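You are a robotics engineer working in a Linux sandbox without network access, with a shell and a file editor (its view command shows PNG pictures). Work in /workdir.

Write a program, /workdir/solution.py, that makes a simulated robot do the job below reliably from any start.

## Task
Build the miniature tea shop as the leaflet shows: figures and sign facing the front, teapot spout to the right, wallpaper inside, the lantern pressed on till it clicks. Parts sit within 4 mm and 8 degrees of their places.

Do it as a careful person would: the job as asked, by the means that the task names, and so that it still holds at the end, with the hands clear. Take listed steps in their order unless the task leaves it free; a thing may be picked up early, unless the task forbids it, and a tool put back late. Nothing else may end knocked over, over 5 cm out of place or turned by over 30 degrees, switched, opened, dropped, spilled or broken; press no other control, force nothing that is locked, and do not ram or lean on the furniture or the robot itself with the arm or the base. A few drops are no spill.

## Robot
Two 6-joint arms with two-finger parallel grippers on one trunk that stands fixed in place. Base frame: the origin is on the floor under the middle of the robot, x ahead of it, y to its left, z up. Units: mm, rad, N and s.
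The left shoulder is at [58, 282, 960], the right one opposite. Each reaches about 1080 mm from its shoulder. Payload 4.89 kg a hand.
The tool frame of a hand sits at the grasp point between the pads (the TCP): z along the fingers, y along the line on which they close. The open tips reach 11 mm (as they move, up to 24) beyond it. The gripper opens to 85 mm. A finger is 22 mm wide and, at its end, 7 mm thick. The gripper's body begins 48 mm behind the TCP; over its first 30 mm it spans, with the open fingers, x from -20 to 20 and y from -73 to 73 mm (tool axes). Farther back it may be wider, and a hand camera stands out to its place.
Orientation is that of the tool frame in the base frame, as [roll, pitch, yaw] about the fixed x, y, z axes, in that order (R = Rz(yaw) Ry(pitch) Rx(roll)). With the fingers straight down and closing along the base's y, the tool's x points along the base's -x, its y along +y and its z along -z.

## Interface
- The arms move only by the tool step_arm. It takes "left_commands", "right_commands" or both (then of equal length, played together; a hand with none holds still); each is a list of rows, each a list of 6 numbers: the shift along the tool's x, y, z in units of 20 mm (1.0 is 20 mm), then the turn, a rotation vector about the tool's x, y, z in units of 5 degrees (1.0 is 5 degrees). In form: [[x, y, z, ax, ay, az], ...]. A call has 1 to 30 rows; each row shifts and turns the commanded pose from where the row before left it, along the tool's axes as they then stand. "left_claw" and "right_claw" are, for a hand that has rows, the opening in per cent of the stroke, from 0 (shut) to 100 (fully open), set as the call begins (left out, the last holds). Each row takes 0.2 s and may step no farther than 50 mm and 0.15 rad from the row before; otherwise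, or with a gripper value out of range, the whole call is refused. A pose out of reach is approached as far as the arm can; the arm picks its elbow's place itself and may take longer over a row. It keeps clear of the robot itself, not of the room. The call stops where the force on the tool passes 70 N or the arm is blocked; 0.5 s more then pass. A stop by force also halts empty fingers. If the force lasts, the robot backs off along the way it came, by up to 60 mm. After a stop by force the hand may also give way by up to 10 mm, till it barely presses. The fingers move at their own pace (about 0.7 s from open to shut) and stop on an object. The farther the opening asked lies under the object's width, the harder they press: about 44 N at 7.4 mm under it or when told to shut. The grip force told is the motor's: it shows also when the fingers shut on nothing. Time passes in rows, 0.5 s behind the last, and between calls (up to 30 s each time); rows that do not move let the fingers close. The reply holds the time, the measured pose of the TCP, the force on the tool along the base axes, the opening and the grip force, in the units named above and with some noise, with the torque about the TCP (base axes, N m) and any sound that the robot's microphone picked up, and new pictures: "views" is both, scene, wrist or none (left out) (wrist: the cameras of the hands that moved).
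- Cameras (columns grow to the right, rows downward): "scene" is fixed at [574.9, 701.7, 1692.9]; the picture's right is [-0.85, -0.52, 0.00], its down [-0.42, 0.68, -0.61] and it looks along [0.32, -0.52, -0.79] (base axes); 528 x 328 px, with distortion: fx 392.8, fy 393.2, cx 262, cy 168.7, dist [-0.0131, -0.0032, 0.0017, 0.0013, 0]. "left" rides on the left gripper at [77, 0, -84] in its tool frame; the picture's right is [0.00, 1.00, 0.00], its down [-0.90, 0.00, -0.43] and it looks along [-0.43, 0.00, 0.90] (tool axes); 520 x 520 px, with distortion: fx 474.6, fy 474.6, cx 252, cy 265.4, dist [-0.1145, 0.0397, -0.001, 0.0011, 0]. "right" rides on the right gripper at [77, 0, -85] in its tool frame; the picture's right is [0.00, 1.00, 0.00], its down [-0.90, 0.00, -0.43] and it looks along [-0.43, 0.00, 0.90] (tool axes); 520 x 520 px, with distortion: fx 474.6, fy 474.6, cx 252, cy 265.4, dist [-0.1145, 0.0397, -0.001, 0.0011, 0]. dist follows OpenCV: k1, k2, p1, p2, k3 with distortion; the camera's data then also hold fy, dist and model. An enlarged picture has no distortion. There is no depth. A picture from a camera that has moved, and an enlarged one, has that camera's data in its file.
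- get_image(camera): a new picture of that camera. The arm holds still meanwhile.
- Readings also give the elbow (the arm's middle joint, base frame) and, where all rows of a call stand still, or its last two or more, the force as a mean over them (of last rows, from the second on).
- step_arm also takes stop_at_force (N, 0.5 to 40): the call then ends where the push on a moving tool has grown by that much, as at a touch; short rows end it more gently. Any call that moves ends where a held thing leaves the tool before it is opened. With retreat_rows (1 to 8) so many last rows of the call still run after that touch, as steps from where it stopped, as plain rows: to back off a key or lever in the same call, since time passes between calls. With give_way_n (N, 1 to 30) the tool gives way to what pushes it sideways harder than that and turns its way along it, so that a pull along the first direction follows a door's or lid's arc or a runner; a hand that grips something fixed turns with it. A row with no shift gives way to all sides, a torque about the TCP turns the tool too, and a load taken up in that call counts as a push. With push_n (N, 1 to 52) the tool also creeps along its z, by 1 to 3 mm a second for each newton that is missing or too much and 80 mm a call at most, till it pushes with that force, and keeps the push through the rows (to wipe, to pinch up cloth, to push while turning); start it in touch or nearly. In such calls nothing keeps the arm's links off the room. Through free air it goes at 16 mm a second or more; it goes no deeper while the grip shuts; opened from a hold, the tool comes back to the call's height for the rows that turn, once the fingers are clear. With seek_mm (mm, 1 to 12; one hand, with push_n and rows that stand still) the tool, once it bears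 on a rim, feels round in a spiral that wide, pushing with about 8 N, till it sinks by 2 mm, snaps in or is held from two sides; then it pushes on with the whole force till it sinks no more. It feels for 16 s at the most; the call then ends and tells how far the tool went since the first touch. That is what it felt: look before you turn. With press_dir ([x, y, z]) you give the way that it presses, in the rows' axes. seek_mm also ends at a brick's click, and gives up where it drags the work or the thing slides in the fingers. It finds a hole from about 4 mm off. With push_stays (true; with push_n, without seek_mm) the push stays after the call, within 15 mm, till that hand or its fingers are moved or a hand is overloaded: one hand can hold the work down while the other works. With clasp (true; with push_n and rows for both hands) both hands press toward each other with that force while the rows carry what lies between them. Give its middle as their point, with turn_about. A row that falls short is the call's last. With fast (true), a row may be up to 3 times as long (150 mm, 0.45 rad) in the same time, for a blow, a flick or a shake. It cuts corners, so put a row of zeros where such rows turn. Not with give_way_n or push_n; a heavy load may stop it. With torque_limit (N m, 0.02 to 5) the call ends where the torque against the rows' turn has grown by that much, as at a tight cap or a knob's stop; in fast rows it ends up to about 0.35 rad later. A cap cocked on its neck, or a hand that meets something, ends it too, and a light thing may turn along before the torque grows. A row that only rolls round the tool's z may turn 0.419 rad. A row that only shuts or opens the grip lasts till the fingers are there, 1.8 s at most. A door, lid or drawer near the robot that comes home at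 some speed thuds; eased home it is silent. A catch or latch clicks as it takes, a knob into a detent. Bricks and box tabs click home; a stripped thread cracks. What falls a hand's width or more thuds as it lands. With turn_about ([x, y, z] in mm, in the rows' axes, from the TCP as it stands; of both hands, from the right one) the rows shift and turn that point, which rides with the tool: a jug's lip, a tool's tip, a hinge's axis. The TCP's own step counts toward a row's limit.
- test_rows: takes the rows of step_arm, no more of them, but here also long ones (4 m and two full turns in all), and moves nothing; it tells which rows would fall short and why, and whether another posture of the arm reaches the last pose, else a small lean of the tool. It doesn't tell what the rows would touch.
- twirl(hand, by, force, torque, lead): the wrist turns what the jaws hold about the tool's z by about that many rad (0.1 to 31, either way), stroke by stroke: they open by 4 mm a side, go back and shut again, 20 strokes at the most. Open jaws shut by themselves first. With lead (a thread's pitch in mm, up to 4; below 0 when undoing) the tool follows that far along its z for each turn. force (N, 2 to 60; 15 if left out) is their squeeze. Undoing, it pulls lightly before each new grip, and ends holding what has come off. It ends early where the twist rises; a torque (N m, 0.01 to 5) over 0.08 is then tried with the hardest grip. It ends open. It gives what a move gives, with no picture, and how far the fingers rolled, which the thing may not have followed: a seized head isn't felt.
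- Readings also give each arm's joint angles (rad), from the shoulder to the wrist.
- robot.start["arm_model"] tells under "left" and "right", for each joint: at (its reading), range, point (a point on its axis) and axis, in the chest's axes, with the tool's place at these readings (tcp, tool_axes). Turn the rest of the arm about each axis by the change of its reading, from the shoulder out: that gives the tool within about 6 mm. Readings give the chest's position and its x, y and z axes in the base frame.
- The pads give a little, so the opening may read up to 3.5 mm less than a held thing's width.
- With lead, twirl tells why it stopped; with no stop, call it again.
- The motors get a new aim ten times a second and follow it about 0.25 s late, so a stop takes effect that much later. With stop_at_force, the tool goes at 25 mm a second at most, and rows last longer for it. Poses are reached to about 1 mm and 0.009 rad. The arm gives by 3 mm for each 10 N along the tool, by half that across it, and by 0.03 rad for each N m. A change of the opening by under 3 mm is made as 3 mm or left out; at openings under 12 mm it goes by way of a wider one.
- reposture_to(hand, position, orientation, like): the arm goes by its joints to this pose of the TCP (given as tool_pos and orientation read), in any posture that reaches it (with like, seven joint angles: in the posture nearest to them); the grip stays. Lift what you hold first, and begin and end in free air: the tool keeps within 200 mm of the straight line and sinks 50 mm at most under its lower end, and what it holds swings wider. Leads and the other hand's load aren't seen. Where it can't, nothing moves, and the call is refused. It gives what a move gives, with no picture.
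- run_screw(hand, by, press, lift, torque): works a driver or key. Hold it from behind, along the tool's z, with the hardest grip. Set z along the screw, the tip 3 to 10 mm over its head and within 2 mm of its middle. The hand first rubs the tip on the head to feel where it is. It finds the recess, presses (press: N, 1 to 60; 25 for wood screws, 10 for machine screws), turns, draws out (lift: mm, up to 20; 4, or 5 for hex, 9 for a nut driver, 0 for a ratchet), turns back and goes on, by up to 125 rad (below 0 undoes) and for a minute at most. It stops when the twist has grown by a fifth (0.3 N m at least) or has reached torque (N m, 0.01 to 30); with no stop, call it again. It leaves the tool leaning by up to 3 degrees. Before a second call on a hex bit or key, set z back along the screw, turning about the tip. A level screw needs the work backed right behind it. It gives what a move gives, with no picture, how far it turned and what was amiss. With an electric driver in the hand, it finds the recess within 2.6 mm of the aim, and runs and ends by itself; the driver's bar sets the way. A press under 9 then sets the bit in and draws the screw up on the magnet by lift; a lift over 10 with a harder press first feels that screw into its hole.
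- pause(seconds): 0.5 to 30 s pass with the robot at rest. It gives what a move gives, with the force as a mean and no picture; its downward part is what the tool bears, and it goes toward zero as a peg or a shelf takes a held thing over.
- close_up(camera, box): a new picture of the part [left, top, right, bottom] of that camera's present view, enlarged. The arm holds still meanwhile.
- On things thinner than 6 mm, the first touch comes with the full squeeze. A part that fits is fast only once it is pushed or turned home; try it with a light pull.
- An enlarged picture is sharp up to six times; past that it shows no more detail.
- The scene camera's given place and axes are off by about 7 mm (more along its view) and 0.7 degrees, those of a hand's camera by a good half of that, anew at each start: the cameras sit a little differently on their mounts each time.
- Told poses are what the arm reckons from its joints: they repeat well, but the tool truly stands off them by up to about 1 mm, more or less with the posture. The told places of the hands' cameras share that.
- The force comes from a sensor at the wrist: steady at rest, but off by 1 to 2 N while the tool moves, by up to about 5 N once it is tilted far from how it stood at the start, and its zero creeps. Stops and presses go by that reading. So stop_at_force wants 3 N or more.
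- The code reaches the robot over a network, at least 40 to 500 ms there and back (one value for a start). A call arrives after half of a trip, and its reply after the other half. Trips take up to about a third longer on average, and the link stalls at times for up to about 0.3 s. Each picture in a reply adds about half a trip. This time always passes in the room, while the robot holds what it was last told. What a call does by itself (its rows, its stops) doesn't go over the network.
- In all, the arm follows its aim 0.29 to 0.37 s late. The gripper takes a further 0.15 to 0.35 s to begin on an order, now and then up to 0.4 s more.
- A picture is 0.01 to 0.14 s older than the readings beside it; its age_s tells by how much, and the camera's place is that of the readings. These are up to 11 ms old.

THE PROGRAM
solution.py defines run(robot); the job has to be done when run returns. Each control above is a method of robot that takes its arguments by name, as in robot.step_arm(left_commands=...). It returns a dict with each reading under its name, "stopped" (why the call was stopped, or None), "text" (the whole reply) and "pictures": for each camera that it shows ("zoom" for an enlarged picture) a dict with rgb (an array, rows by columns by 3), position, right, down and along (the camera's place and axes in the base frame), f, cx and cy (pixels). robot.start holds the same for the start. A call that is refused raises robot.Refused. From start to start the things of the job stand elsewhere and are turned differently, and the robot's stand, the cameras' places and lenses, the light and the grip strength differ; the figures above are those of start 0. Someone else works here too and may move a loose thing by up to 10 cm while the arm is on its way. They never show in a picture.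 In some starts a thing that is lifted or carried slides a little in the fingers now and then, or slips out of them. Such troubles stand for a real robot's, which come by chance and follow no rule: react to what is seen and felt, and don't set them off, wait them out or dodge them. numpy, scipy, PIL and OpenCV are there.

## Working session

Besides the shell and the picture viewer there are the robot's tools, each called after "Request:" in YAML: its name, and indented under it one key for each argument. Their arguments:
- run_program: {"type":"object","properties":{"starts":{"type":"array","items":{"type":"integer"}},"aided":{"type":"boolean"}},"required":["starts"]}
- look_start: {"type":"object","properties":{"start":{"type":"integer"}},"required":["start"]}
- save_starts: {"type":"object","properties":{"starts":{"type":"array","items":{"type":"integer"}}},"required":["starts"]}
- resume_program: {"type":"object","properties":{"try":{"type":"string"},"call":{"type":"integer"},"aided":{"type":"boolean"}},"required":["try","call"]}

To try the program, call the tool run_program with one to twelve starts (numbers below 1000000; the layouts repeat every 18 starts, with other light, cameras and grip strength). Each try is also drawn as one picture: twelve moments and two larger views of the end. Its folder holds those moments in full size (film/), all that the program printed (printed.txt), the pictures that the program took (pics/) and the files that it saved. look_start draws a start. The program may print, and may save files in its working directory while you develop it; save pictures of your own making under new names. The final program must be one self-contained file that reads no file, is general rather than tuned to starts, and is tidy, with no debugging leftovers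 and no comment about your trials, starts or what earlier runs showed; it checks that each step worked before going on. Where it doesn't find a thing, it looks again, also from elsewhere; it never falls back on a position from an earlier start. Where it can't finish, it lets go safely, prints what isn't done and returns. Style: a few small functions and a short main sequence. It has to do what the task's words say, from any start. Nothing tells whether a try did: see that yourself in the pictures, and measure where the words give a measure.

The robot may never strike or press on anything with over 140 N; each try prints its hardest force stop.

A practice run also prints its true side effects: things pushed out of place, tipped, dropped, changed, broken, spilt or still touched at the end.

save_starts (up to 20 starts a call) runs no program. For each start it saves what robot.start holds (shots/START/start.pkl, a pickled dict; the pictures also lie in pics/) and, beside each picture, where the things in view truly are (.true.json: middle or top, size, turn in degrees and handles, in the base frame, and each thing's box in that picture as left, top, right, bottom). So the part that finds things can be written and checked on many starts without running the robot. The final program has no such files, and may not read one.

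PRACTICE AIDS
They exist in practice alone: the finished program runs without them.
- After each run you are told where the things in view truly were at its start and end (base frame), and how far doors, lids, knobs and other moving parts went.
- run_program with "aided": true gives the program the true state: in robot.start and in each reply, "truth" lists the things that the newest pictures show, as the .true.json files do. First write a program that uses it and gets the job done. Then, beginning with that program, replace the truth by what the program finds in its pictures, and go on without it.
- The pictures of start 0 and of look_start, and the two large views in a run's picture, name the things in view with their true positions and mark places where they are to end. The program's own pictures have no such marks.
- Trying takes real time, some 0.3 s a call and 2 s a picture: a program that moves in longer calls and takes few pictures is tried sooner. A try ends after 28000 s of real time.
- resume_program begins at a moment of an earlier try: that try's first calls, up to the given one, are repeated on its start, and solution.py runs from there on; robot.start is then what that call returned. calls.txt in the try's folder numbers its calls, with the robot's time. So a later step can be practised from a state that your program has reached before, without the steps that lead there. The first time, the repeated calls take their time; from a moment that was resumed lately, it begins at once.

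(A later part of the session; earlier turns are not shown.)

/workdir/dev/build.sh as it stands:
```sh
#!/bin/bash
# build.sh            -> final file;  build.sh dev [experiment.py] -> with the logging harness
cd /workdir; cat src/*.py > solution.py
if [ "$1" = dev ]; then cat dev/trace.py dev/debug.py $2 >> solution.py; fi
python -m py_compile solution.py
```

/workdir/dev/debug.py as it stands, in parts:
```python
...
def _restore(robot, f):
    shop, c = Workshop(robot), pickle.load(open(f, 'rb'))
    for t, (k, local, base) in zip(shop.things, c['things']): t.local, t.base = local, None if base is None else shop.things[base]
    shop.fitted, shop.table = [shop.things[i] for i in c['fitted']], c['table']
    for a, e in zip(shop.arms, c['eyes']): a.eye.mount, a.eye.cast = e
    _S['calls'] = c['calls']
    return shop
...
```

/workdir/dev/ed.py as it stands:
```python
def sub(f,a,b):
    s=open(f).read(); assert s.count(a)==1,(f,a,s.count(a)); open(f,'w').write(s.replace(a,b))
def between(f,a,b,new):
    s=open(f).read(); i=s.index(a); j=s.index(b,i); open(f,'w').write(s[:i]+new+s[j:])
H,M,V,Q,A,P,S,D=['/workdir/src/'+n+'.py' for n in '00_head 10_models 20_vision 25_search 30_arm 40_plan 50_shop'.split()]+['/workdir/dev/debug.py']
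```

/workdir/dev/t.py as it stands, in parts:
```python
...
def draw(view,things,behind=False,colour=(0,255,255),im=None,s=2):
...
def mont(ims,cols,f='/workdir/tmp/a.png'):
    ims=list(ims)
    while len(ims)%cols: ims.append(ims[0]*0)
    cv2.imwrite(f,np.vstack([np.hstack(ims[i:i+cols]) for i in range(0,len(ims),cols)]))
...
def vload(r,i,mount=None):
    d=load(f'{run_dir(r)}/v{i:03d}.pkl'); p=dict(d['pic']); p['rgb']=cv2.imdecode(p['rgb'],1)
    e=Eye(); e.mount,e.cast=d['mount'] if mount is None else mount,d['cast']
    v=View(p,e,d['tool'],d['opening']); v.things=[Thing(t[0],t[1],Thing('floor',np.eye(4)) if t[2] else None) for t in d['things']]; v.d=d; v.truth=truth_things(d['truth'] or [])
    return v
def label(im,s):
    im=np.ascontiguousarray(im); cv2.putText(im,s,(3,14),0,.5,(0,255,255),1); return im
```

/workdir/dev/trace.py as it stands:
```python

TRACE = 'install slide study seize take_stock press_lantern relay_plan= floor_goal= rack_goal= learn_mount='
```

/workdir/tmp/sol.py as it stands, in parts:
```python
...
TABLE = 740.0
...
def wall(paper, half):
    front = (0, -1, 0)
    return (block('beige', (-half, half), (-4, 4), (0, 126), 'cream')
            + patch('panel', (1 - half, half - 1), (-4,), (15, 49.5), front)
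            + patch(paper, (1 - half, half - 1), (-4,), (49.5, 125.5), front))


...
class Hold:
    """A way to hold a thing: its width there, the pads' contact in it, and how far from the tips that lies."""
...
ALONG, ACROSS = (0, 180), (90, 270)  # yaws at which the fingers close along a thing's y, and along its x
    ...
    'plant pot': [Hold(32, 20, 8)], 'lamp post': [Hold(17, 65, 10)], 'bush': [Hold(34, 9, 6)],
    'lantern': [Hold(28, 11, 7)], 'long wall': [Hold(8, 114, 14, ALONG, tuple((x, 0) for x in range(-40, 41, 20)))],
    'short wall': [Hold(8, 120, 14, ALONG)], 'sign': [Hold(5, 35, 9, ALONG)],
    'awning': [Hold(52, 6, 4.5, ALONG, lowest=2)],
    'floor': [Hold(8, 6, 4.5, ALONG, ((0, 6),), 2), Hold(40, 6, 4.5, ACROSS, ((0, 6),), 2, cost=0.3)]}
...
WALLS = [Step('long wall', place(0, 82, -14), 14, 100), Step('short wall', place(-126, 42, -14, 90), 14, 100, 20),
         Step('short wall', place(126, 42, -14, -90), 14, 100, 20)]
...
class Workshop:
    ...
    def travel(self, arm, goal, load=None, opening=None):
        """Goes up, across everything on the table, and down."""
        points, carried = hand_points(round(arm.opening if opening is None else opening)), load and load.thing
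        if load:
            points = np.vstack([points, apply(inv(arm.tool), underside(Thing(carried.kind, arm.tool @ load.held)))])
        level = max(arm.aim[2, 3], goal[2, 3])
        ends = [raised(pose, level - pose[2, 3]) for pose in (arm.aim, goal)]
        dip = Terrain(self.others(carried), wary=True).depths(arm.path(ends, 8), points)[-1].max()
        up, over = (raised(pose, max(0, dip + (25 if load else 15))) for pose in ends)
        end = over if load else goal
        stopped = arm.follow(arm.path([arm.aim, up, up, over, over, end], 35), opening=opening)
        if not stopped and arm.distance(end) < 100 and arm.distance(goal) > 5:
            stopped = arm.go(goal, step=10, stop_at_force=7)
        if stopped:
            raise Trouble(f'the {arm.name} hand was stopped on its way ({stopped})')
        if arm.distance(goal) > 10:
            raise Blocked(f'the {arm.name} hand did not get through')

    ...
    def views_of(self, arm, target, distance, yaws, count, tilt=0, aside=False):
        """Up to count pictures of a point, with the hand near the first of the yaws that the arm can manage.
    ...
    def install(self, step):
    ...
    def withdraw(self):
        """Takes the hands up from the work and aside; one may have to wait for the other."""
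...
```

Request:
run_program:
  starts: [72,82,73,76,77,79,84,89]
  aided: true

```text
start 72: the program ran to its end; ended at 2022 s after 808 calls; force stops 0; side effects: none; picture: runs/021_start72/film.png
truly, at the start (base frame, mm): miniature shop floor middle [908.0, 104.0, 755.0], turned -88.0 degrees; miniature dresser middle [1075.0, -378.0, 776.0], turned -174.0 degrees; miniature counter middle [1048.0, -241.0, 760.0], turned 111.0 degrees; miniature tea urn middle [807.0, -168.0, 767.0], turned 126.0 degrees; miniature teapot middle [817.0, -86.0, 753.0], turned -88.0 degrees; miniature cake middle [880.0, -304.0, 749.0], turned 0.0 degrees; miniature table middle [961.0, -322.0, 758.0], turned 159.0 degrees; miniature stool middle [697.0, 80.0, 753.0], turned 8.0 degrees; miniature stool middle [749.0, -43.0, 753.0], turned 151.0 degrees; miniature plant pot middle [760.0, -108.0, 760.0], turned -93.0 degrees; miniature bush middle [970.0, -137.0, 762.0], turned -139.0 degrees; miniature lamp post middle [780.0, -332.0, 777.0], turned -126.0 degrees; small cat figure middle [692.0, -22.0, 769.0], turned -93.0 degrees; small frog figure middle [722.0, -167.0, 768.0], turned 19.0 degrees; small rabbit figure middle [676.0, -278.0, 775.0], turned -70.0 degrees; long miniature wall middle [1005.0, 434.0, 813.0], turned -103.0 degrees
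truly, at the end (base frame, mm): miniature shop floor middle [757.0, 148.0, 755.0], turned -102.0 degrees; miniature dresser middle [827.0, 213.0, 798.0], turned -101.0 degrees; miniature counter middle [763.0, 146.0, 782.0], turned -101.0 degrees; miniature tea urn middle [795.0, 59.0, 789.0], turned 25.0 degrees; miniature teapot middle [771.0, 184.0, 806.0], turned -102.0 degrees; miniature cake middle [756.0, 109.0, 802.0], turned -103.0 degrees; miniature table middle [711.0, 221.0, 780.0], turned -52.0 degrees; miniature stool middle [702.0, 175.0, 775.0], turned -94.0 degrees; miniature stool middle [720.0, 265.0, 775.0], turned 45.0 degrees; miniature plant pot middle [685.0, 110.0, 782.0], turned 166.0 degrees; miniature bush middle [685.0, 110.0, 815.0], turned -40.0 degrees; miniature lamp post middle [673.0, 51.0, 799.0], turned 132.0 degrees; small cat figure middle [808.0, 138.0, 791.0], turned -101.0 degrees; small frog figure middle [721.0, 265.0, 808.0], turned -104.0 degrees; small rabbit figure middle [702.0, 175.0, 815.0], turned -103.0 degrees; long miniature wall middle [838.0, 132.0, 811.0], turned -102.0 degrees
Mishap: the fingers did not close on the counter.
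Mishap: the sign slipped out of the fingers.

start 82: the program ran to its end; ended at 1949 s after 750 calls; force stops 0; side effects: none; picture: runs/021_start82/film.png
truly, at the start (base frame, mm): miniature shop floor middle [794.0, 64.0, 755.0], turned -177.0 degrees; miniature dresser middle [761.0, -87.0, 776.0], turned 177.0 degrees; miniature counter middle [895.0, -119.0, 760.0], turned -179.0 degrees; miniature tea urn middle [805.0, -194.0, 767.0], turned 122.0 degrees; miniature teapot middle [875.0, -261.0, 753.0], turned -85.0 degrees; miniature cake middle [805.0, -432.0, 749.0], turned -82.0 degrees; miniature table middle [989.0, -278.0, 758.0], turned 21.0 degrees; miniature stool middle [983.0, -358.0, 753.0], turned 173.0 degrees; miniature stool middle [673.0, -395.0, 753.0], turned 132.0 degrees; miniature plant pot middle [689.0, -95.0, 760.0], turned -121.0 degrees; miniature bush middle [952.0, -195.0, 762.0], turned -113.0 degrees; miniature lamp post middle [819.0, -313.0, 777.0], turned 89.0 degrees; small cat figure middle [682.0, -157.0, 769.0], turned -91.0 degrees; small frog figure middle [708.0, -222.0, 768.0], turned -70.0 degrees; small rabbit figure middle [663.0, -339.0, 775.0], turned -102.0 degrees; long miniature wall middle [1024.0, 376.0, 813.0], turned -86.0 degrees
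truly, at the end (base frame, mm): miniature shop floor middle [795.0, 81.0, 755.0], turned -177.0 degrees; miniature dresser middle [875.0, 30.0, 798.0], turned -177.0 degrees; miniature counter middle [795.0, 75.0, 782.0], turned -177.0 degrees; miniature tea urn middle [718.0, 23.0, 789.0], turned -57.0 degrees; miniature teapot middle [833.0, 77.0, 806.0], turned -177.0 degrees; miniature cake middle [757.0, 74.0, 802.0], turned 100.0 degrees; miniature table middle [854.0, 143.0, 780.0], turned 98.0 degrees; miniature stool middle [808.0, 142.0, 775.0], turned -134.0 degrees; miniature plant pot middle [740.0, 143.0, 782.0], turned 61.0 degrees; miniature bush middle [740.0, 143.0, 815.0], turned -71.0 degrees; miniature lamp post middle [681.0, 140.0, 799.0], turned -88.0 degrees; small cat figure middle [798.0, 29.0, 791.0], turned -176.0 degrees; small frog figure middle [900.0, 146.0, 808.0], turned -180.0 degrees; small rabbit figure middle [809.0, 142.0, 815.0], turned -178.0 degrees; long miniature wall middle [799.0, -1.0, 811.0], turned -177.0 degrees; short miniature wall middle [932.0, 53.0, 827.0], turned -88.0 degrees
Mishap: the floor is not where it was.
Mishap: the floor is not where it was.
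Mishap: the left hand was stopped on its way (stopped in row 4 (left hand): the held thing left the tool; the commanded pose is now the measured one).
Mishap: the short wall is not where it was.
Mishap: the short wall is not where it was.
Mishap: the short wall is not where it was.
Stopped: the short wall is not where it was. Not fitted: awning, short wall, short wall, sign.

start 73: the program ran to its end; ended at 1919 s after 771 calls; force stops 0; side effects: none; picture: runs/021_start73/film.png
truly, at the start (base frame, mm): miniature shop floor middle [864.0, -40.0, 755.0], turned -87.0 degrees; miniature dresser middle [978.0, -270.0, 776.0], turned -6.0 degrees; miniature counter middle [789.0, -408.0, 760.0], turned 88.0 degrees; miniature tea urn middle [669.0, -155.0, 767.0], turned 8.0 degrees; miniature teapot middle [830.0, -254.0, 753.0], turned -104.0 degrees; miniature cake middle [730.0, -289.0, 749.0], turned -94.0 degrees; miniature table middle [985.0, -381.0, 758.0], turned 101.0 degrees; miniature stool middle [903.0, -330.0, 753.0], turned -38.0 degrees; miniature stool middle [883.0, -530.0, 753.0], turned -144.0 degrees; miniature plant pot middle [765.0, -228.0, 760.0], turned 98.0 degrees; miniature bush middle [717.0, 52.0, 762.0], turned 6.0 degrees; miniature lamp post middle [914.0, -221.0, 777.0], turned 27.0 degrees; small cat figure middle [664.0, -228.0, 769.0], turned -72.0 degrees; small frog figure middle [668.0, -296.0, 768.0], turned -100.0 degrees; small rabbit figure middle [673.0, -411.0, 775.0], turned -68.0 degrees; long miniature wall middle [1029.0, 269.0, 813.0], turned -86.0 degrees
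truly, at the end (base frame, mm): miniature shop floor middle [753.0, -43.0, 755.0], turned -86.0 degrees; miniature dresser middle [803.0, 38.0, 798.0], turned -86.0 degrees; miniature counter middle [759.0, -42.0, 782.0], turned -86.0 degrees; miniature tea urn middle [812.0, -119.0, 789.0], turned -75.0 degrees; miniature teapot middle [756.0, -4.0, 806.0], turned -86.0 degrees; miniature cake middle [761.0, -79.0, 802.0], turned 179.0 degrees; miniature table middle [689.0, 15.0, 780.0], turned -137.0 degrees; miniature bush middle [693.0, -99.0, 815.0], turned -80.0 degrees; miniature lamp post middle [696.0, -158.0, 799.0], turned -60.0 degrees; small cat figure middle [804.0, -39.0, 791.0], turned -86.0 degrees; small frog figure middle [685.0, 61.0, 808.0], turned -87.0 degrees; small rabbit figure middle [691.0, -31.0, 815.0], turned -87.0 degrees; long miniature wall middle [837.0, -38.0, 811.0], turned -86.0 degrees; short miniature wall middle [782.0, 86.0, 825.0], turned 3.0 degrees; short miniature wall middle [894.0, 280.0, 818.0], turned -87.0 degrees; striped awning middle [729.0, 274.0, 745.0], turned 75.0 degrees
Mishap: the counter slipped out of the fingers.
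Mishap: the counter does not sit right.
Mishap: the right hand was stopped on its way (stopped in row 7 (left hand): the held thing left the tool; the commanded pose is now the measured one).
Mishap: the short wall is not where it was.
Mishap: the short wall is not where it was.
Mishap: the short wall is not where it was.
Mishap: the short wall is not where it was.
Mishap: the short wall is not where it was.
Stopped: the short wall is not where it was. Not fitted: awning, short wall, short wall, sign.

start 76: the program ran to its end; ended at 1994 s after 742 calls; force stops 0; side effects: none; picture: runs/021_start76/film.png
truly, at the start (base frame, mm): miniature shop floor middle [890.0, 60.0, 755.0], turned -87.0 degrees; miniature dresser middle [796.0, -271.0, 776.0], turned -94.0 degrees; miniature counter middle [1044.0, -175.0, 760.0], turned -98.0 degrees; miniature tea urn middle [725.0, 49.0, 767.0], turned 76.0 degrees; miniature teapot middle [869.0, -145.0, 753.0], turned -8.0 degrees; miniature cake middle [1034.0, 42.0, 749.0], turned -46.0 degrees; miniature table middle [739.0, -20.0, 758.0], turned 124.0 degrees; miniature stool middle [937.0, -154.0, 753.0], turned 16.0 degrees; miniature stool middle [784.0, -386.0, 753.0], turned -39.0 degrees; miniature plant pot middle [750.0, -94.0, 760.0], turned -86.0 degrees; miniature bush middle [659.0, -184.0, 762.0], turned -44.0 degrees; miniature lamp post middle [987.0, -342.0, 777.0], turned -163.0 degrees; small cat figure middle [651.0, -88.0, 769.0], turned 3.0 degrees; small frog figure middle [805.0, -172.0, 768.0], turned 4.0 degrees; small rabbit figure middle [694.0, -287.0, 775.0], turned -113.0 degrees; long miniature wall middle [979.0, 402.0, 813.0], turned -101.0 degrees
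truly, at the end (base frame, mm): miniature shop floor middle [721.0, 120.0, 755.0], turned -87.0 degrees; miniature dresser middle [772.0, 201.0, 798.0], turned -87.0 degrees; miniature counter middle [727.0, 121.0, 782.0], turned 92.0 degrees; miniature tea urn middle [779.0, 43.0, 789.0], turned -12.0 degrees; miniature teapot middle [725.0, 158.0, 806.0], turned -87.0 degrees; miniature cake middle [728.0, 83.0, 802.0], turned 77.0 degrees; miniature table middle [658.0, 180.0, 780.0], turned 38.0 degrees; miniature stool middle [655.0, 225.0, 775.0], turned -126.0 degrees; miniature plant pot middle [660.0, 65.0, 782.0], turned -173.0 degrees; miniature bush middle [660.0, 65.0, 815.0], turned -131.0 degrees; miniature lamp post middle [663.0, 6.0, 799.0], turned -80.0 degrees; small cat figure middle [773.0, 123.0, 791.0], turned -86.0 degrees; small frog figure middle [655.0, 225.0, 808.0], turned -88.0 degrees; small rabbit figure middle [660.0, 134.0, 815.0], turned -88.0 degrees; long miniature wall middle [803.0, 124.0, 811.0], turned -87.0 degrees; short miniature wall middle [757.0, 248.0, 816.0], turned 3.0 degrees
Mishap: the left hand was stopped on its way (stopped in row 8 (left hand): the held thing left the tool; the commanded pose is now the measured one).
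Mishap: the short wall is not where it was.
Mishap: the short wall is not where it was.
Mishap: the short wall is not where it was.
Mishap: the short wall is not where it was.
Mishap: the short wall is not where it was.
Stopped: the short wall is not where it was. Not fitted: awning, short wall, sign.

start 77: the program ran to its end; ended at 1257 s after 425 calls; force stops 0; side effects: none; picture: runs/021_start77/film.png
truly, at the start (base frame, mm): miniature shop floor middle [919.0, 31.0, 755.0], turned -90.0 degrees; miniature dresser middle [988.0, -189.0, 776.0], turned 27.0 degrees; miniature counter middle [691.0, -52.0, 760.0], turned 155.0 degrees; miniature tea urn middle [876.0, -477.0, 767.0], turned -15.0 degrees; miniature teapot middle [884.0, -171.0, 753.0], turned 8.0 degrees; miniature cake middle [793.0, -108.0, 749.0], turned -90.0 degrees; miniature table middle [754.0, 122.0, 758.0], turned -38.0 degrees; miniature stool middle [776.0, -198.0, 753.0], turned 170.0 degrees; miniature stool middle [940.0, -243.0, 753.0], turned 101.0 degrees; miniature plant pot middle [825.0, -200.0, 760.0], turned -85.0 degrees; miniature bush middle [938.0, -300.0, 762.0], turned -14.0 degrees; miniature lamp post middle [721.0, -353.0, 777.0], turned 121.0 degrees; small cat figure middle [671.0, -144.0, 769.0], turned 164.0 degrees; small frog figure middle [663.0, -207.0, 768.0], turned 128.0 degrees; small rabbit figure middle [652.0, -297.0, 775.0], turned -89.0 degrees; long miniature wall middle [969.0, 406.0, 813.0], turned -78.0 degrees
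truly, at the end (base frame, mm): miniature shop floor middle [743.0, 47.0, 755.0], turned -89.0 degrees; miniature dresser middle [796.0, 125.0, 798.0], turned -89.0 degrees; miniature counter middle [765.0, 43.0, 787.0], turned -82.0 degrees; miniature tea urn middle [798.0, -33.0, 789.0], turned -104.0 degrees; miniature teapot middle [884.0, -171.0, 753.0], turned 8.0 degrees; miniature cake middle [735.0, -162.0, 749.0], turned -90.0 degrees; miniature table middle [766.0, 257.0, 758.0], turned -39.0 degrees; miniature stool middle [776.0, -198.0, 753.0], turned 170.0 degrees; miniature stool middle [940.0, -243.0, 753.0], turned 101.0 degrees; miniature plant pot middle [825.0, -200.0, 760.0], turned -85.0 degrees; miniature bush middle [938.0, -300.0, 762.0], turned -14.0 degrees; miniature lamp post middle [721.0, -353.0, 777.0], turned 121.0 degrees; small cat figure middle [795.0, 47.0, 792.0], turned -90.0 degrees; small frog figure middle [663.0, -207.0, 768.0], turned 128.0 degrees; small rabbit figure middle [652.0, -297.0, 775.0], turned -89.0 degrees; long miniature wall middle [969.0, 406.0, 813.0], turned -78.0 degrees
Mishap: the right hand was stopped on its way (stopped in row 9 (right hand): the held thing left the tool; the commanded pose is now the measured one).
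Mishap: the counter is not where it was.
Mishap: the fingers did not close on the counter.
Mishap: the fingers did not close on the counter.
Mishap: the fingers did not close on the counter.
Mishap: the fingers did not close on the counter.
Stopped: the fingers did not close on the counter. Not fitted: counter, cake, teapot, stool, table, stool, frog, rabbit, plant pot, lamp post, bush, lantern, awning, long wall, short wall, short wall, sign.

start 79: the program ran to its end; ended at 1773 s after 741 calls; force stops 0; side effects: none; picture: runs/021_start79/film.png
truly, at the start (base frame, mm): miniature shop floor middle [907.0, 91.0, 755.0], turned -88.0 degrees; miniature dresser middle [820.0, -223.0, 776.0], turned -95.0 degrees; miniature counter middle [992.0, -269.0, 760.0], turned 63.0 degrees; miniature tea urn middle [705.0, 128.0, 767.0], turned -78.0 degrees; miniature teapot middle [882.0, -231.0, 753.0], turned -90.0 degrees; miniature cake middle [957.0, -136.0, 749.0], turned 139.0 degrees; miniature table middle [872.0, -99.0, 758.0], turned 30.0 degrees; miniature stool middle [661.0, -388.0, 753.0], turned 83.0 degrees; miniature stool middle [785.0, -308.0, 753.0], turned -58.0 degrees; miniature plant pot middle [699.0, -23.0, 760.0], turned -131.0 degrees; miniature bush middle [758.0, 21.0, 762.0], turned 13.0 degrees; miniature lamp post middle [810.0, -410.0, 777.0], turned -147.0 degrees; small cat figure middle [668.0, -150.0, 769.0], turned -70.0 degrees; small frog figure middle [797.0, -131.0, 768.0], turned -75.0 degrees; small rabbit figure middle [663.0, -312.0, 775.0], turned -11.0 degrees; long miniature wall middle [935.0, 400.0, 813.0], turned -90.0 degrees
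truly, at the end (base frame, mm): miniature shop floor middle [736.0, 76.0, 755.0], turned -88.0 degrees; miniature dresser middle [788.0, 156.0, 798.0], turned -88.0 degrees; miniature tea urn middle [794.0, -1.0, 789.0], turned -166.0 degrees; miniature table middle [675.0, 136.0, 780.0], turned -58.0 degrees; miniature stool middle [673.0, 182.0, 775.0], turned -5.0 degrees; miniature stool middle [676.0, 90.0, 775.0], turned -146.0 degrees; miniature plant pot middle [675.0, 22.0, 782.0], turned 140.0 degrees; miniature bush middle [675.0, 22.0, 815.0], turned -74.0 degrees; miniature lamp post middle [677.0, -38.0, 799.0], turned 125.0 degrees; small cat figure middle [789.0, 79.0, 791.0], turned -88.0 degrees; small frog figure middle [673.0, 183.0, 808.0], turned -89.0 degrees; small rabbit figure middle [676.0, 90.0, 815.0], turned -88.0 degrees; long miniature wall middle [818.0, 80.0, 811.0], turned -88.0 degrees; short miniature wall middle [774.0, 204.0, 816.0], turned 2.0 degrees; short miniature wall middle [783.0, -48.0, 816.0], turned -178.0 degrees; striped awning middle [778.0, 79.0, 879.0], turned -88.0 degrees
Mishap: the cat is not where it was.

start 84: the program ran to its end; ended at 2140 s after 829 calls; force stops 0; side effects: none; picture: runs/021_start84/film.png
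truly, at the start (base frame, mm): miniature shop floor middle [903.0, 55.0, 755.0], turned -175.0 degrees; miniature dresser middle [738.0, -434.0, 776.0], turned 26.0 degrees; miniature counter middle [973.0, -154.0, 760.0], turned -99.0 degrees; miniature tea urn middle [647.0, 38.0, 767.0], turned -13.0 degrees; miniature teapot middle [959.0, -251.0, 753.0], turned 140.0 degrees; miniature cake middle [893.0, -293.0, 749.0], turned -73.0 degrees; miniature table middle [807.0, -187.0, 758.0], turned 28.0 degrees; miniature stool middle [701.0, 39.0, 753.0], turned 74.0 degrees; miniature stool middle [810.0, -420.0, 753.0], turned 68.0 degrees; miniature plant pot middle [818.0, -88.0, 760.0], turned -93.0 degrees; miniature bush middle [911.0, -106.0, 762.0], turned -111.0 degrees; miniature lamp post middle [797.0, -355.0, 777.0], turned -83.0 degrees; small cat figure middle [669.0, -144.0, 769.0], turned -89.0 degrees; small frog figure middle [681.0, -200.0, 768.0], turned -90.0 degrees; small rabbit figure middle [650.0, -291.0, 775.0], turned -79.0 degrees; long miniature wall middle [948.0, 400.0, 813.0], turned -99.0 degrees
truly, at the end (base frame, mm): miniature shop floor middle [788.0, 72.0, 755.0], turned -175.0 degrees; miniature dresser middle [870.0, 24.0, 798.0], turned -175.0 degrees; miniature counter middle [788.0, 66.0, 782.0], turned -175.0 degrees; miniature tea urn middle [713.0, 11.0, 789.0], turned 172.0 degrees; miniature table middle [845.0, 137.0, 780.0], turned -139.0 degrees; miniature stool middle [799.0, 133.0, 775.0], turned -101.0 degrees; miniature stool middle [891.0, 140.0, 775.0], turned -65.0 degrees; miniature plant pot middle [730.0, 131.0, 782.0], turned 86.0 degrees; miniature bush middle [730.0, 132.0, 815.0], turned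 -67.0 degrees; miniature lamp post middle [671.0, 127.0, 799.0], turned 102.0 degrees; small cat figure middle [792.0, 20.0, 791.0], turned -175.0 degrees; small frog figure middle [890.0, 140.0, 808.0], turned -177.0 degrees; small rabbit figure middle [799.0, 133.0, 815.0], turned -177.0 degrees; long miniature wall middle [794.0, -10.0, 811.0], turned -175.0 degrees; short miniature wall middle [917.0, 41.0, 816.0], turned -85.0 degrees; short miniature wall middle [666.0, 19.0, 816.0], turned 95.0 degrees
Mishap: the long wall slipped out of the fingers.
Mishap: something is in the way to the long wall.
Mishap: the long wall is not where it was.
Mishap: the short wall is not where it was.

start 89: the program ran to its end; ended at 1789 s after 744 calls; force stops 0; side effects: none; picture: runs/021_start89/film.png
truly, at the start (base frame, mm): miniature shop floor middle [827.0, 21.0, 755.0], turned -12.0 degrees; miniature dresser middle [910.0, -367.0, 776.0], turned 105.0 degrees; miniature counter middle [950.0, -209.0, 760.0], turned -85.0 degrees; miniature tea urn middle [633.0, -65.0, 767.0], turned -125.0 degrees; miniature teapot middle [754.0, -167.0, 753.0], turned -103.0 degrees; miniature cake middle [1033.0, -251.0, 749.0], turned -153.0 degrees; miniature table middle [1037.0, -94.0, 758.0], turned 117.0 degrees; miniature stool middle [646.0, -369.0, 753.0], turned 169.0 degrees; miniature stool middle [798.0, -306.0, 753.0], turned -78.0 degrees; miniature plant pot middle [833.0, -176.0, 760.0], turned -108.0 degrees; miniature bush middle [630.0, 64.0, 762.0], turned 107.0 degrees; miniature lamp post middle [701.0, -449.0, 777.0], turned -35.0 degrees; small cat figure middle [794.0, -253.0, 769.0], turned -69.0 degrees; small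 frog figure middle [695.0, -214.0, 768.0], turned -77.0 degrees; small rabbit figure middle [656.0, -294.0, 775.0], turned 172.0 degrees; long miniature wall middle [980.0, 357.0, 813.0], turned -112.0 degrees
truly, at the end (base frame, mm): miniature shop floor middle [761.0, 70.0, 755.0], turned 1.0 degrees; miniature dresser middle [682.0, 124.0, 798.0], turned 0.0 degrees; miniature counter middle [761.0, 76.0, 782.0], turned -179.0 degrees; miniature tea urn middle [840.0, 126.0, 789.0], turned -125.0 degrees; miniature teapot middle [723.0, 76.0, 806.0], turned 1.0 degrees; miniature cake middle [798.0, 77.0, 802.0], turned 138.0 degrees; miniature table middle [699.0, 10.0, 780.0], turned -15.0 degrees; miniature stool middle [654.0, 9.0, 775.0], turned 170.0 degrees; miniature stool middle [745.0, 11.0, 775.0], turned -75.0 degrees; miniature bush middle [814.0, 7.0, 815.0], turned 106.0 degrees; miniature lamp post middle [874.0, 8.0, 799.0], turned 135.0 degrees; small cat figure middle [760.0, 123.0, 791.0], turned 2.0 degrees; small frog figure middle [653.0, 9.0, 808.0], turned -1.0 degrees; small rabbit figure middle [746.0, 11.0, 815.0], turned 0.0 degrees; long miniature wall middle [760.0, 152.0, 811.0], turned 1.0 degrees; short miniature wall middle [634.0, 111.0, 816.0], turned 90.0 degrees
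```

```bash
cd /workdir
for r in 72 82 73 76 77 84; do echo == $r; grep -E -B7 "held thing left|slipped out" runs/021_start$r/log.txt | grep -v "pic v\|refit\|checkpoint" | sed -E 's/  +/ /g; s/\.0\b//g; s/stopped: //; s/; cp is now the measured one//; s/; the commanded pose is now the measured one//' | cut -c1-170 | awk '!s[$0]++' | head -14; done
```

```text
== 72
[747|1862] install sign
[747|1862] seize sign(885.7,458.6,750,-103.4) Plan(0 left w5 yaw0 tilt0 x-0 ->(798.9,139.2,872,-101.5))
[755|1884] ~ left {'left_claw': 0} pos [885, 459, 800.5] F [-0.2, -0.2, 0] T [-0.04, -0.07, -0.02] open 4.8 
[758|1888] ~ left {} pos [884.9, 459.1, 860.4] F [-1, 0.9, -0.1] T [-0.1, -0.13, -0.02] open 0 stopped in row 4 (left hand): the held thing left the tool
[758|1888] !! TROUBLE the sign slipped out of the fingers
== 82
[681|1726] install short wall
[681|1726] seize short wall(870.8,441.5,750,-84.4) Plan(1.7 left w8 yaw180 tilt-35 x-1 ->(923.7,45.2,748,-87.3))
[689|1748] ~ left {'left_claw': 0} pos [871.3, 442.3, 881.6] F [-0.7, 0.8, 1.8] T [0.06, -0.15, 0.03] open 7.9 
[694|1758] ~ left {'stop_at_force': 7} pos [922.9, 65.8, 1007.4] F [-0.8, 1, 2.1] T [0.03, -0.06, 0.03] open 0 heard: thud | stopped in row 4 (left hand): the held thing 
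[694|1758] !! TROUBLE the left hand was stopped on its way (stopped in row 4 (left hand): the held thing left the tool)
== 73
[204|525] install counter
[204|525] seize counter(789.2,-409.1,740,87.6) Plan(0.6 right w32 yaw0 tilt-12 x31 ->(760.4,-40.6,762,-87.2))
[212|547] ~ right {'right_claw': 0} pos [790.2, -377.8, 781.6] F [-0.8, 0.3, 0.5] T [-0.02, -0.12, 0.05] open 31.9 
[215|550] ~ right {} pos [789.4, -378.3, 841.7] F [-0.8, -0.1, -0.2] T [0.03, -0.09, 0.06] open 0 stopped in row 4 (right hand): the held thing left the tool
[215|550] !! TROUBLE the counter slipped out of the fingers
--
[645|1536] seize short wall(886.8,418.4,750,-87.8) Plan(0 left w8 yaw0 tilt0 x-0 ->(786.8,84.1,748,3.6))
[654|1556] ~ left {'left_claw': 0} pos [887.3, 419, 880.8] F [-0.8, -0.9, 1.3] T [0.08, -0.03, 0.01] open 8.1 
[663|1578] ~ right {'right_claw': 100} pos [698.7, -136.5, 1008.2] F [0.1, 0, 1.9] T [-0.13, 0.08, 0.03] open 84.7 stopped in row 7 (left hand): the held thing left the t
[672|1604] inspect rack [-0.4 -0.2 -0.5 0. -0.1 -0. ] 0.94 aside [ 2.5 0.1 3.6 0. -0.5 -0. ] [0.93, 0.8] [0.05] true None
[675|1609] !! TROUBLE the right hand was stopped on its way (stopped in row 7 (left hand): the held thing left the tool)
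== 76
[638|1640] install short wall
[638|1640] seize short wall(869.1,344.1,750,-100) Plan(0 left w8 yaw0 tilt0 x-0 ->(768.7,-4.1,748,-177.3))
[647|1663] ~ left {'left_claw': 0} pos [869.7, 344.1, 880.1] F [-0.4, -0.3, 0] T [0.04, -0.06, 0.02] open 8 
[651|1670] ~ left {} pos [836.7, 248.5, 1028.5] F [-0.1, 0, 0.2] T [-0.02, 0, 0.01] open 0 heard: thud | stopped in row 8 (left hand): the held thing left the tool
[651|1670] !! TROUBLE the left hand was stopped on its way (stopped in row 8 (left hand): the held thing left the tool)
== 77
[248|690] install counter
[248|690] seize counter(750.8,-282.9,740,134.9) Plan(0.6 right w32 yaw0 tilt0 x36 ->(748.1,46,762,-89.5))
[257|717] ~ right {'right_claw': 0} pos [725.7, -257.6, 781.1] F [0.2, 0.1, 0] T [-0.02, 0.02, 0.01] open 31.6 
[262|731] ~ right {} pos [747.5, 10.5, 883.9] F [-0.3, -0.7, -0.4] T [0.08, -0.06, 0.01] open 0 stopped in row 9 (right hand): the held thing left the tool
[262|731] !! TROUBLE the right hand was stopped on its way (stopped in row 9 (right hand): the held thing left the tool)
== 84
[563|1413] install long wall
[563|1413] seize long wall(940.5,394.6,750,-96.3) Plan(0.3 left w8 yaw0 tilt0 x-0 ->(795.4,-10.5,748,-175.1))
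[571|1434] ~ left {'left_claw': 0} pos [940.6, 394.4, 874.4] F [-0.2, -0.5, 0.3] T [0.06, -0.03, -0.08] open 8.1 
[574|1438] ~ left {} pos [939.9, 394.7, 934.6] F [0.7, -0.5, 0.5] T [0.07, 0.1, -0.02] open 0 stopped in row 4 (left hand): the held thing left the tool
[574|1438] !! TROUBLE the long wall slipped out of the fingers
```

```bash
cd /workdir/dev; for r in 82 73 76 77; do grep -A12 -m1 -E "TROUBLE.*held thing" ../runs/021_start$r/log.txt | grep "pic v" | sed 's/  */ /g' | cut -d' ' -f3,4 | tr '\n' ';'; echo; done; ls ../runs/021_start82/film; python -c "
import cv2; print(cv2.imread('/workdir/runs/021_start82/film.png').shape)"
```

```text
v164 right;v165 right;v166 right;v167 left;v168 left;v169 left;
v164 right;v165 right;v166 right;v167 left;v168 left;v169 left;
v150 right;v151 right;v152 right;v153 left;v154 left;v155 left;
v064 right;v065 right;v066 right;v067 left;v068 left;v069 left;v070 right;v071 right;v072 right;
00_0s.png
01_61s.png
02_127s.png
03_216s.png
04_306s.png
05_431s.png
06_678s.png
07_936s.png
08_1160s.png
09_1359s.png
10_1684s.png
11_1949s.png
(1000, 1280, 3)
```

```bash
cd /workdir/dev; cat > pick.py <<'EOF'
from t import *
# pick.py cols scale run:i run:i ...  plain pictures from several runs
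ims=[]
for a in sys.argv[3:]:
    r,i=a.split(':'); v=vload(r,int(i)); s=float(sys.argv[2]); im=draw(v,[],s=s)[::-1,::-1]; m=int(25*s); ims.append(label(im[m:-m,m:-m],a))
mont(ims,int(sys.argv[1]))
EOF
python pick.py 4 0.62 021_start82:165 021_start82:168 021_start73:165 021_start73:168 021_start76:154 021_start76:155 021_start77:68 021_start77:71
```

```text
(no output)
```

View /workdir/tmp/a.png

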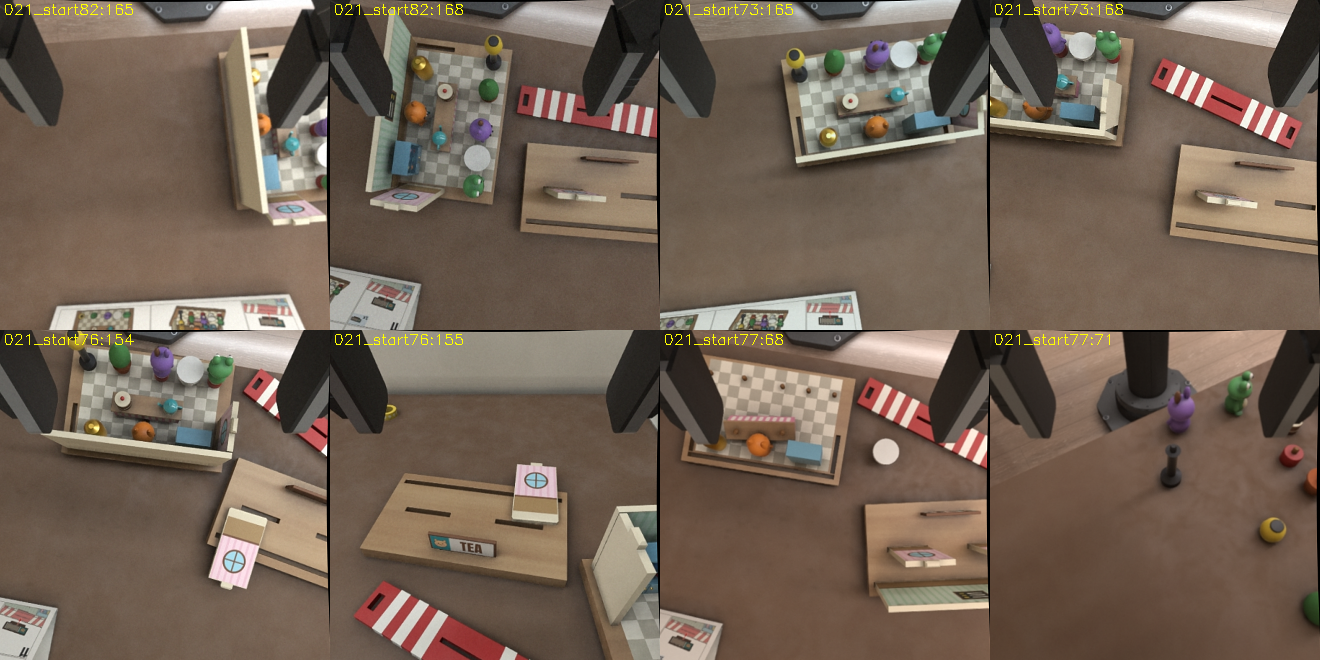

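```bash
cd /workdir; python dev/sum.py 021 | grep -E "==|SLID|aside|MOVED|TROUBLE the (fingers|floor|counter does|cat|long)|something" | sed -E 's/inspect (floor|rack|awning) \[[^]]*\] //' | cut -c1-150 | awk '!s[$0]++' | head -64
```

```text
== 021_start72
dresser: [187|524] 0.95 SLID [-0.9 -0.3 -2.3 -0.1 -0.2 -0 ] [0.39] true [-0.8 -0.4 -0.2 0.6 3 ]
counter: [215|597] !! TROUBLE the fingers did not close on the counter
table: [383|1005] 0.98 SLID [-0.1 0.1 2 2.1 1.2 0 ] [0.25] true [-0.1 -1.4 -1.6 0 1 ]
frog: [432|1111] 0.73 SLID [-0.1 0.1 0.1 -0.3 0.1 -9.1] [0.53] true [ 1.3 -0.8 -0.4 -2.2 0 ]
long wall: [623|1567] 0.83 aside [ 0 -1 -10.2 -0.2 0.1 0.1] [0.82, 0.8] [0.77] true [ 1.1 0.6 -0 -0.6 0 ]
== 021_start73
counter: [246|637] 0.90 SLID [1.9 0.1 0.4 0 0 0.1] [0.46] true [ 1.5 -13.8 -0.5 -0.2 0 ]
counter: [256|670] MOVED counter(760.9,-41.1,762,-87) [ 0.1 -9.9 6 1 7 ]
counter: [260|681] !! TROUBLE the counter does not sit right
counter: [263|694] MOVED counter(761.1,-50,767.7,-85.8) [-0.1 2.4 1.3 -0.2 7 ]
table: [399|983] 0.98 SLID [-1.3 0.5 0.3 2.7 4.8 0 ] [0.32] true [ 0.6 0.4 -0.3 0 0 ]
long wall: [629|1492] 0.95 aside [ 1.5 -1.3 -4.9 -0.2 -0.4 0.1] [0.87, 0.82] [0.72] true [1 1 0.3 0.2 1 ]
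short wall: [672|1604] 0.94 aside [ 2.5 0.1 3.6 0 -0.5 -0 ] [0.93, 0.8] [0.05] true None
== 021_start76
== 021_start77
counter: [342|1006] !! TROUBLE the fingers did not close on the counter
counter: [368|1086] !! TROUBLE the fingers did not close on the counter
counter: [395|1167] !! TROUBLE the fingers did not close on the counter
counter: [423|1250] !! TROUBLE the fingers did not close on the counter
== 021_start79
cat: [162|430] !! TROUBLE the cat is not where it was
long wall: [595|1418] 0.85 aside [-3 -0 0.7 -0 1.8 -0.1] [0.87, 0.81] [0.72] true [ 0.1 0.5 -1.6 0.1 3 ]
short wall: [629|1500] 0.86 aside [-1.7 -0.2 1.1 -0 0.3 -0.1] [0.82, 0.84] [0.73] true None
short wall: [662|1594] 0.82 aside [-0.4 -0.1 1.9 -0 0.2 0 ] [0.75, 0.78] [0.69] true None
== 021_start82
counter: [171|478] 0.96 SLID [ 0.7 -0.1 -1.6 -0 0.3 -0.2] [0.8] true [-0.1 -0.1 1.6 -0.8 0 ]
stool: [263|716] 0.98 SLID [-0.7 -0.3 -2.5 -0.1 0.2 0 ] [0.64] true [-0.6 -0.2 2.2 0 0 ]
lantern: [468|1168] 0.96 SLID [ 1.1 -0.3 -2.3 0 1 -0 ] [0.73] true None
short wall: [615|1535] !! TROUBLE the floor is not where it was
short wall: [659|1663] 0.99 aside [ 0.2 -0.8 -1.7 -0.1 -0.1 0.3] [0.94, 0.84] [0.7] true None
short wall: [665|1678] !! TROUBLE the floor is not where it was
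== 021_start84
teapot: [277|733] 0.95 SLID [-1.7 0 1.7 0 2.7 0.3] [0.82] true [-1.2 -0.3 -1.2 -0 0 ]
long wall: [574|1438] !! TROUBLE the long wall slipped out of the fingers
long wall: [595|1505] !! TROUBLE something is in the way to the long wall
long wall: [614|1569] !! TROUBLE the long wall is not where it was
long wall: [650|1670] 0.85 aside [-2.3 -0.9 -6.3 -0.3 0.5 0.1] [0.75, 0.62] [0.72] true [ 0.2 0.1 -0.6 -0.2 0 ]
awning: [785|2034] 0.96 SLID [-0 0.1 -4.6 0 -0 0.1] [0.89] true None
sign: [817|2108] 0.99 aside [-1.3 -0.3 -6.9 -0 0.4 0.1] [0.81, 0.8] [0.57] true None
== 021_start89
table: [299|768] 0.92 SLID [ 0.5 -0 -1.9 -0.1 0.1 -0 ] [0.25] true [ 1.1 1.2 2.2 -0 1 ]
long wall: [561|1344] 0.89 aside [ 1.8 0.1 -4 -0 -1 -0 ] [0.76, 0.82] [0.74] true [ 0.7 1.4 -0.4 -0 2 ]
long wall: [574|1374] 0.89 aside [ 3.6 -0.1 0.5 -0 -1.9 -0 ] [0.77, 0.82] [0.75] true [ 1.2 0.7 -0.9 -0.1 3 ]
awning: [699|1682] 0.95 SLID [ 0.1 -0.1 -6 0 -0.1 0.1] [0.92] true None
```

```bash
cd /workdir/dev; python - <<'EOF'
from ed import *
sub(P,"""    'lantern': [Hold(28, 11, 7)], 'long wall': [Hold(8, 114, 14, ALONG, tuple((x, 0) for x in range(-40, 41, 20)))],
    'short wall': [Hold(8, 120, 14, ALONG)], 'sign': [Hold(5, 35, 9, ALONG)],
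""","""    'lantern': [Hold(28, 11, 7)], 'sign': [Hold(5, 32, 14, ALONG)],
    'long wall': [Hold(8, 104, 19, ALONG, tuple((x, 0) for x in range(-40, 41, 20)))],
    'short wall': [Hold(8, 110, 19, ALONG), Hold(8, 120, 14, ALONG, cost=2.5)],
""")
EOF
cat > e2.py <<'EOF'
def experiment(robot):
    shop = _restore(robot, '/workdir/runs/021_start76/ck_17.pkl')
    try:
        shop.install(WALLS[2])
    except Trouble as e:
        print(e)
        shop.withdraw()
        shop.views_of(shop.left, (860, 260, TABLE + 30), 340, (0, -120, 120, -180, -60, 60), 4)
EOF
cd ..; bash dev/build.sh dev dev/e2.py; grep -n "checkpoint 17" runs/021_start76/log.txt
```

```text
420:[638|1640] checkpoint 17
438:[667|1721] checkpoint 17
453:[685|1785] checkpoint 17
468:[703|1848] checkpoint 17
483:[721|1912] checkpoint 17
498:[739|1975] checkpoint 17
```

Request:
resume_program:
  try: "021_start76"
  call: 638
  aided: true

```text
start 76: the program ran to its end; ended at 1699 s after 22 calls; force stops 0; side effects: none; picture: runs/022_start76/film.png
truly, at the start (base frame, mm): miniature shop floor middle [890.0, 60.0, 755.0], turned -87.0 degrees; miniature dresser middle [796.0, -271.0, 776.0], turned -94.0 degrees; miniature counter middle [1044.0, -175.0, 760.0], turned -98.0 degrees; miniature tea urn middle [725.0, 49.0, 767.0], turned 76.0 degrees; miniature teapot middle [869.0, -145.0, 753.0], turned -8.0 degrees; miniature cake middle [1034.0, 42.0, 749.0], turned -46.0 degrees; miniature table middle [739.0, -20.0, 758.0], turned 124.0 degrees; miniature stool middle [937.0, -154.0, 753.0], turned 16.0 degrees; miniature stool middle [784.0, -386.0, 753.0], turned -39.0 degrees; miniature plant pot middle [750.0, -94.0, 760.0], turned -86.0 degrees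; miniature bush middle [659.0, -184.0, 762.0], turned -44.0 degrees; miniature lamp post middle [987.0, -342.0, 777.0], turned -163.0 degrees; small cat figure middle [651.0, -88.0, 769.0], turned 3.0 degrees; small frog figure middle [805.0, -172.0, 768.0], turned 4.0 degrees; small rabbit figure middle [694.0, -287.0, 775.0], turned -113.0 degrees; long miniature wall middle [979.0, 402.0, 813.0], turned -101.0 degrees
truly, at the end (base frame, mm): miniature shop floor middle [721.0, 120.0, 755.0], turned -87.0 degrees; miniature dresser middle [772.0, 201.0, 798.0], turned -87.0 degrees; miniature counter middle [727.0, 121.0, 782.0], turned 92.0 degrees; miniature tea urn middle [779.0, 43.0, 789.0], turned -12.0 degrees; miniature teapot middle [725.0, 158.0, 806.0], turned -87.0 degrees; miniature cake middle [728.0, 83.0, 802.0], turned 77.0 degrees; miniature table middle [658.0, 180.0, 780.0], turned 38.0 degrees; miniature stool middle [655.0, 225.0, 775.0], turned -126.0 degrees; miniature plant pot middle [660.0, 65.0, 782.0], turned -173.0 degrees; miniature bush middle [660.0, 65.0, 815.0], turned -131.0 degrees; miniature lamp post middle [663.0, 6.0, 799.0], turned -80.0 degrees; small cat figure middle [773.0, 123.0, 791.0], turned -86.0 degrees; small frog figure middle [655.0, 225.0, 808.0], turned -88.0 degrees; small rabbit figure middle [660.0, 134.0, 815.0], turned -88.0 degrees; long miniature wall middle [803.0, 124.0, 811.0], turned -87.0 degrees; short miniature wall middle [757.0, 248.0, 816.0], turned 3.0 degrees
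the left hand was stopped on its way (stopped in row 8 (left hand): the held thing left the tool; the commanded pose is now the measured one)
```

```bash
cd /workdir
grep "pic v" runs/022_start76/log.txt | sed 's/  */ /g' | cut -d' ' -f3- | tr '\n' ';'; cd dev; python pick.py 4 0.6 022:2 022:3 022:4 022:5
```

```text
v000 left seize;v001 left take;v002 left views_of;v003 left views_of;v004 left views_of;v005 left views_of;
```

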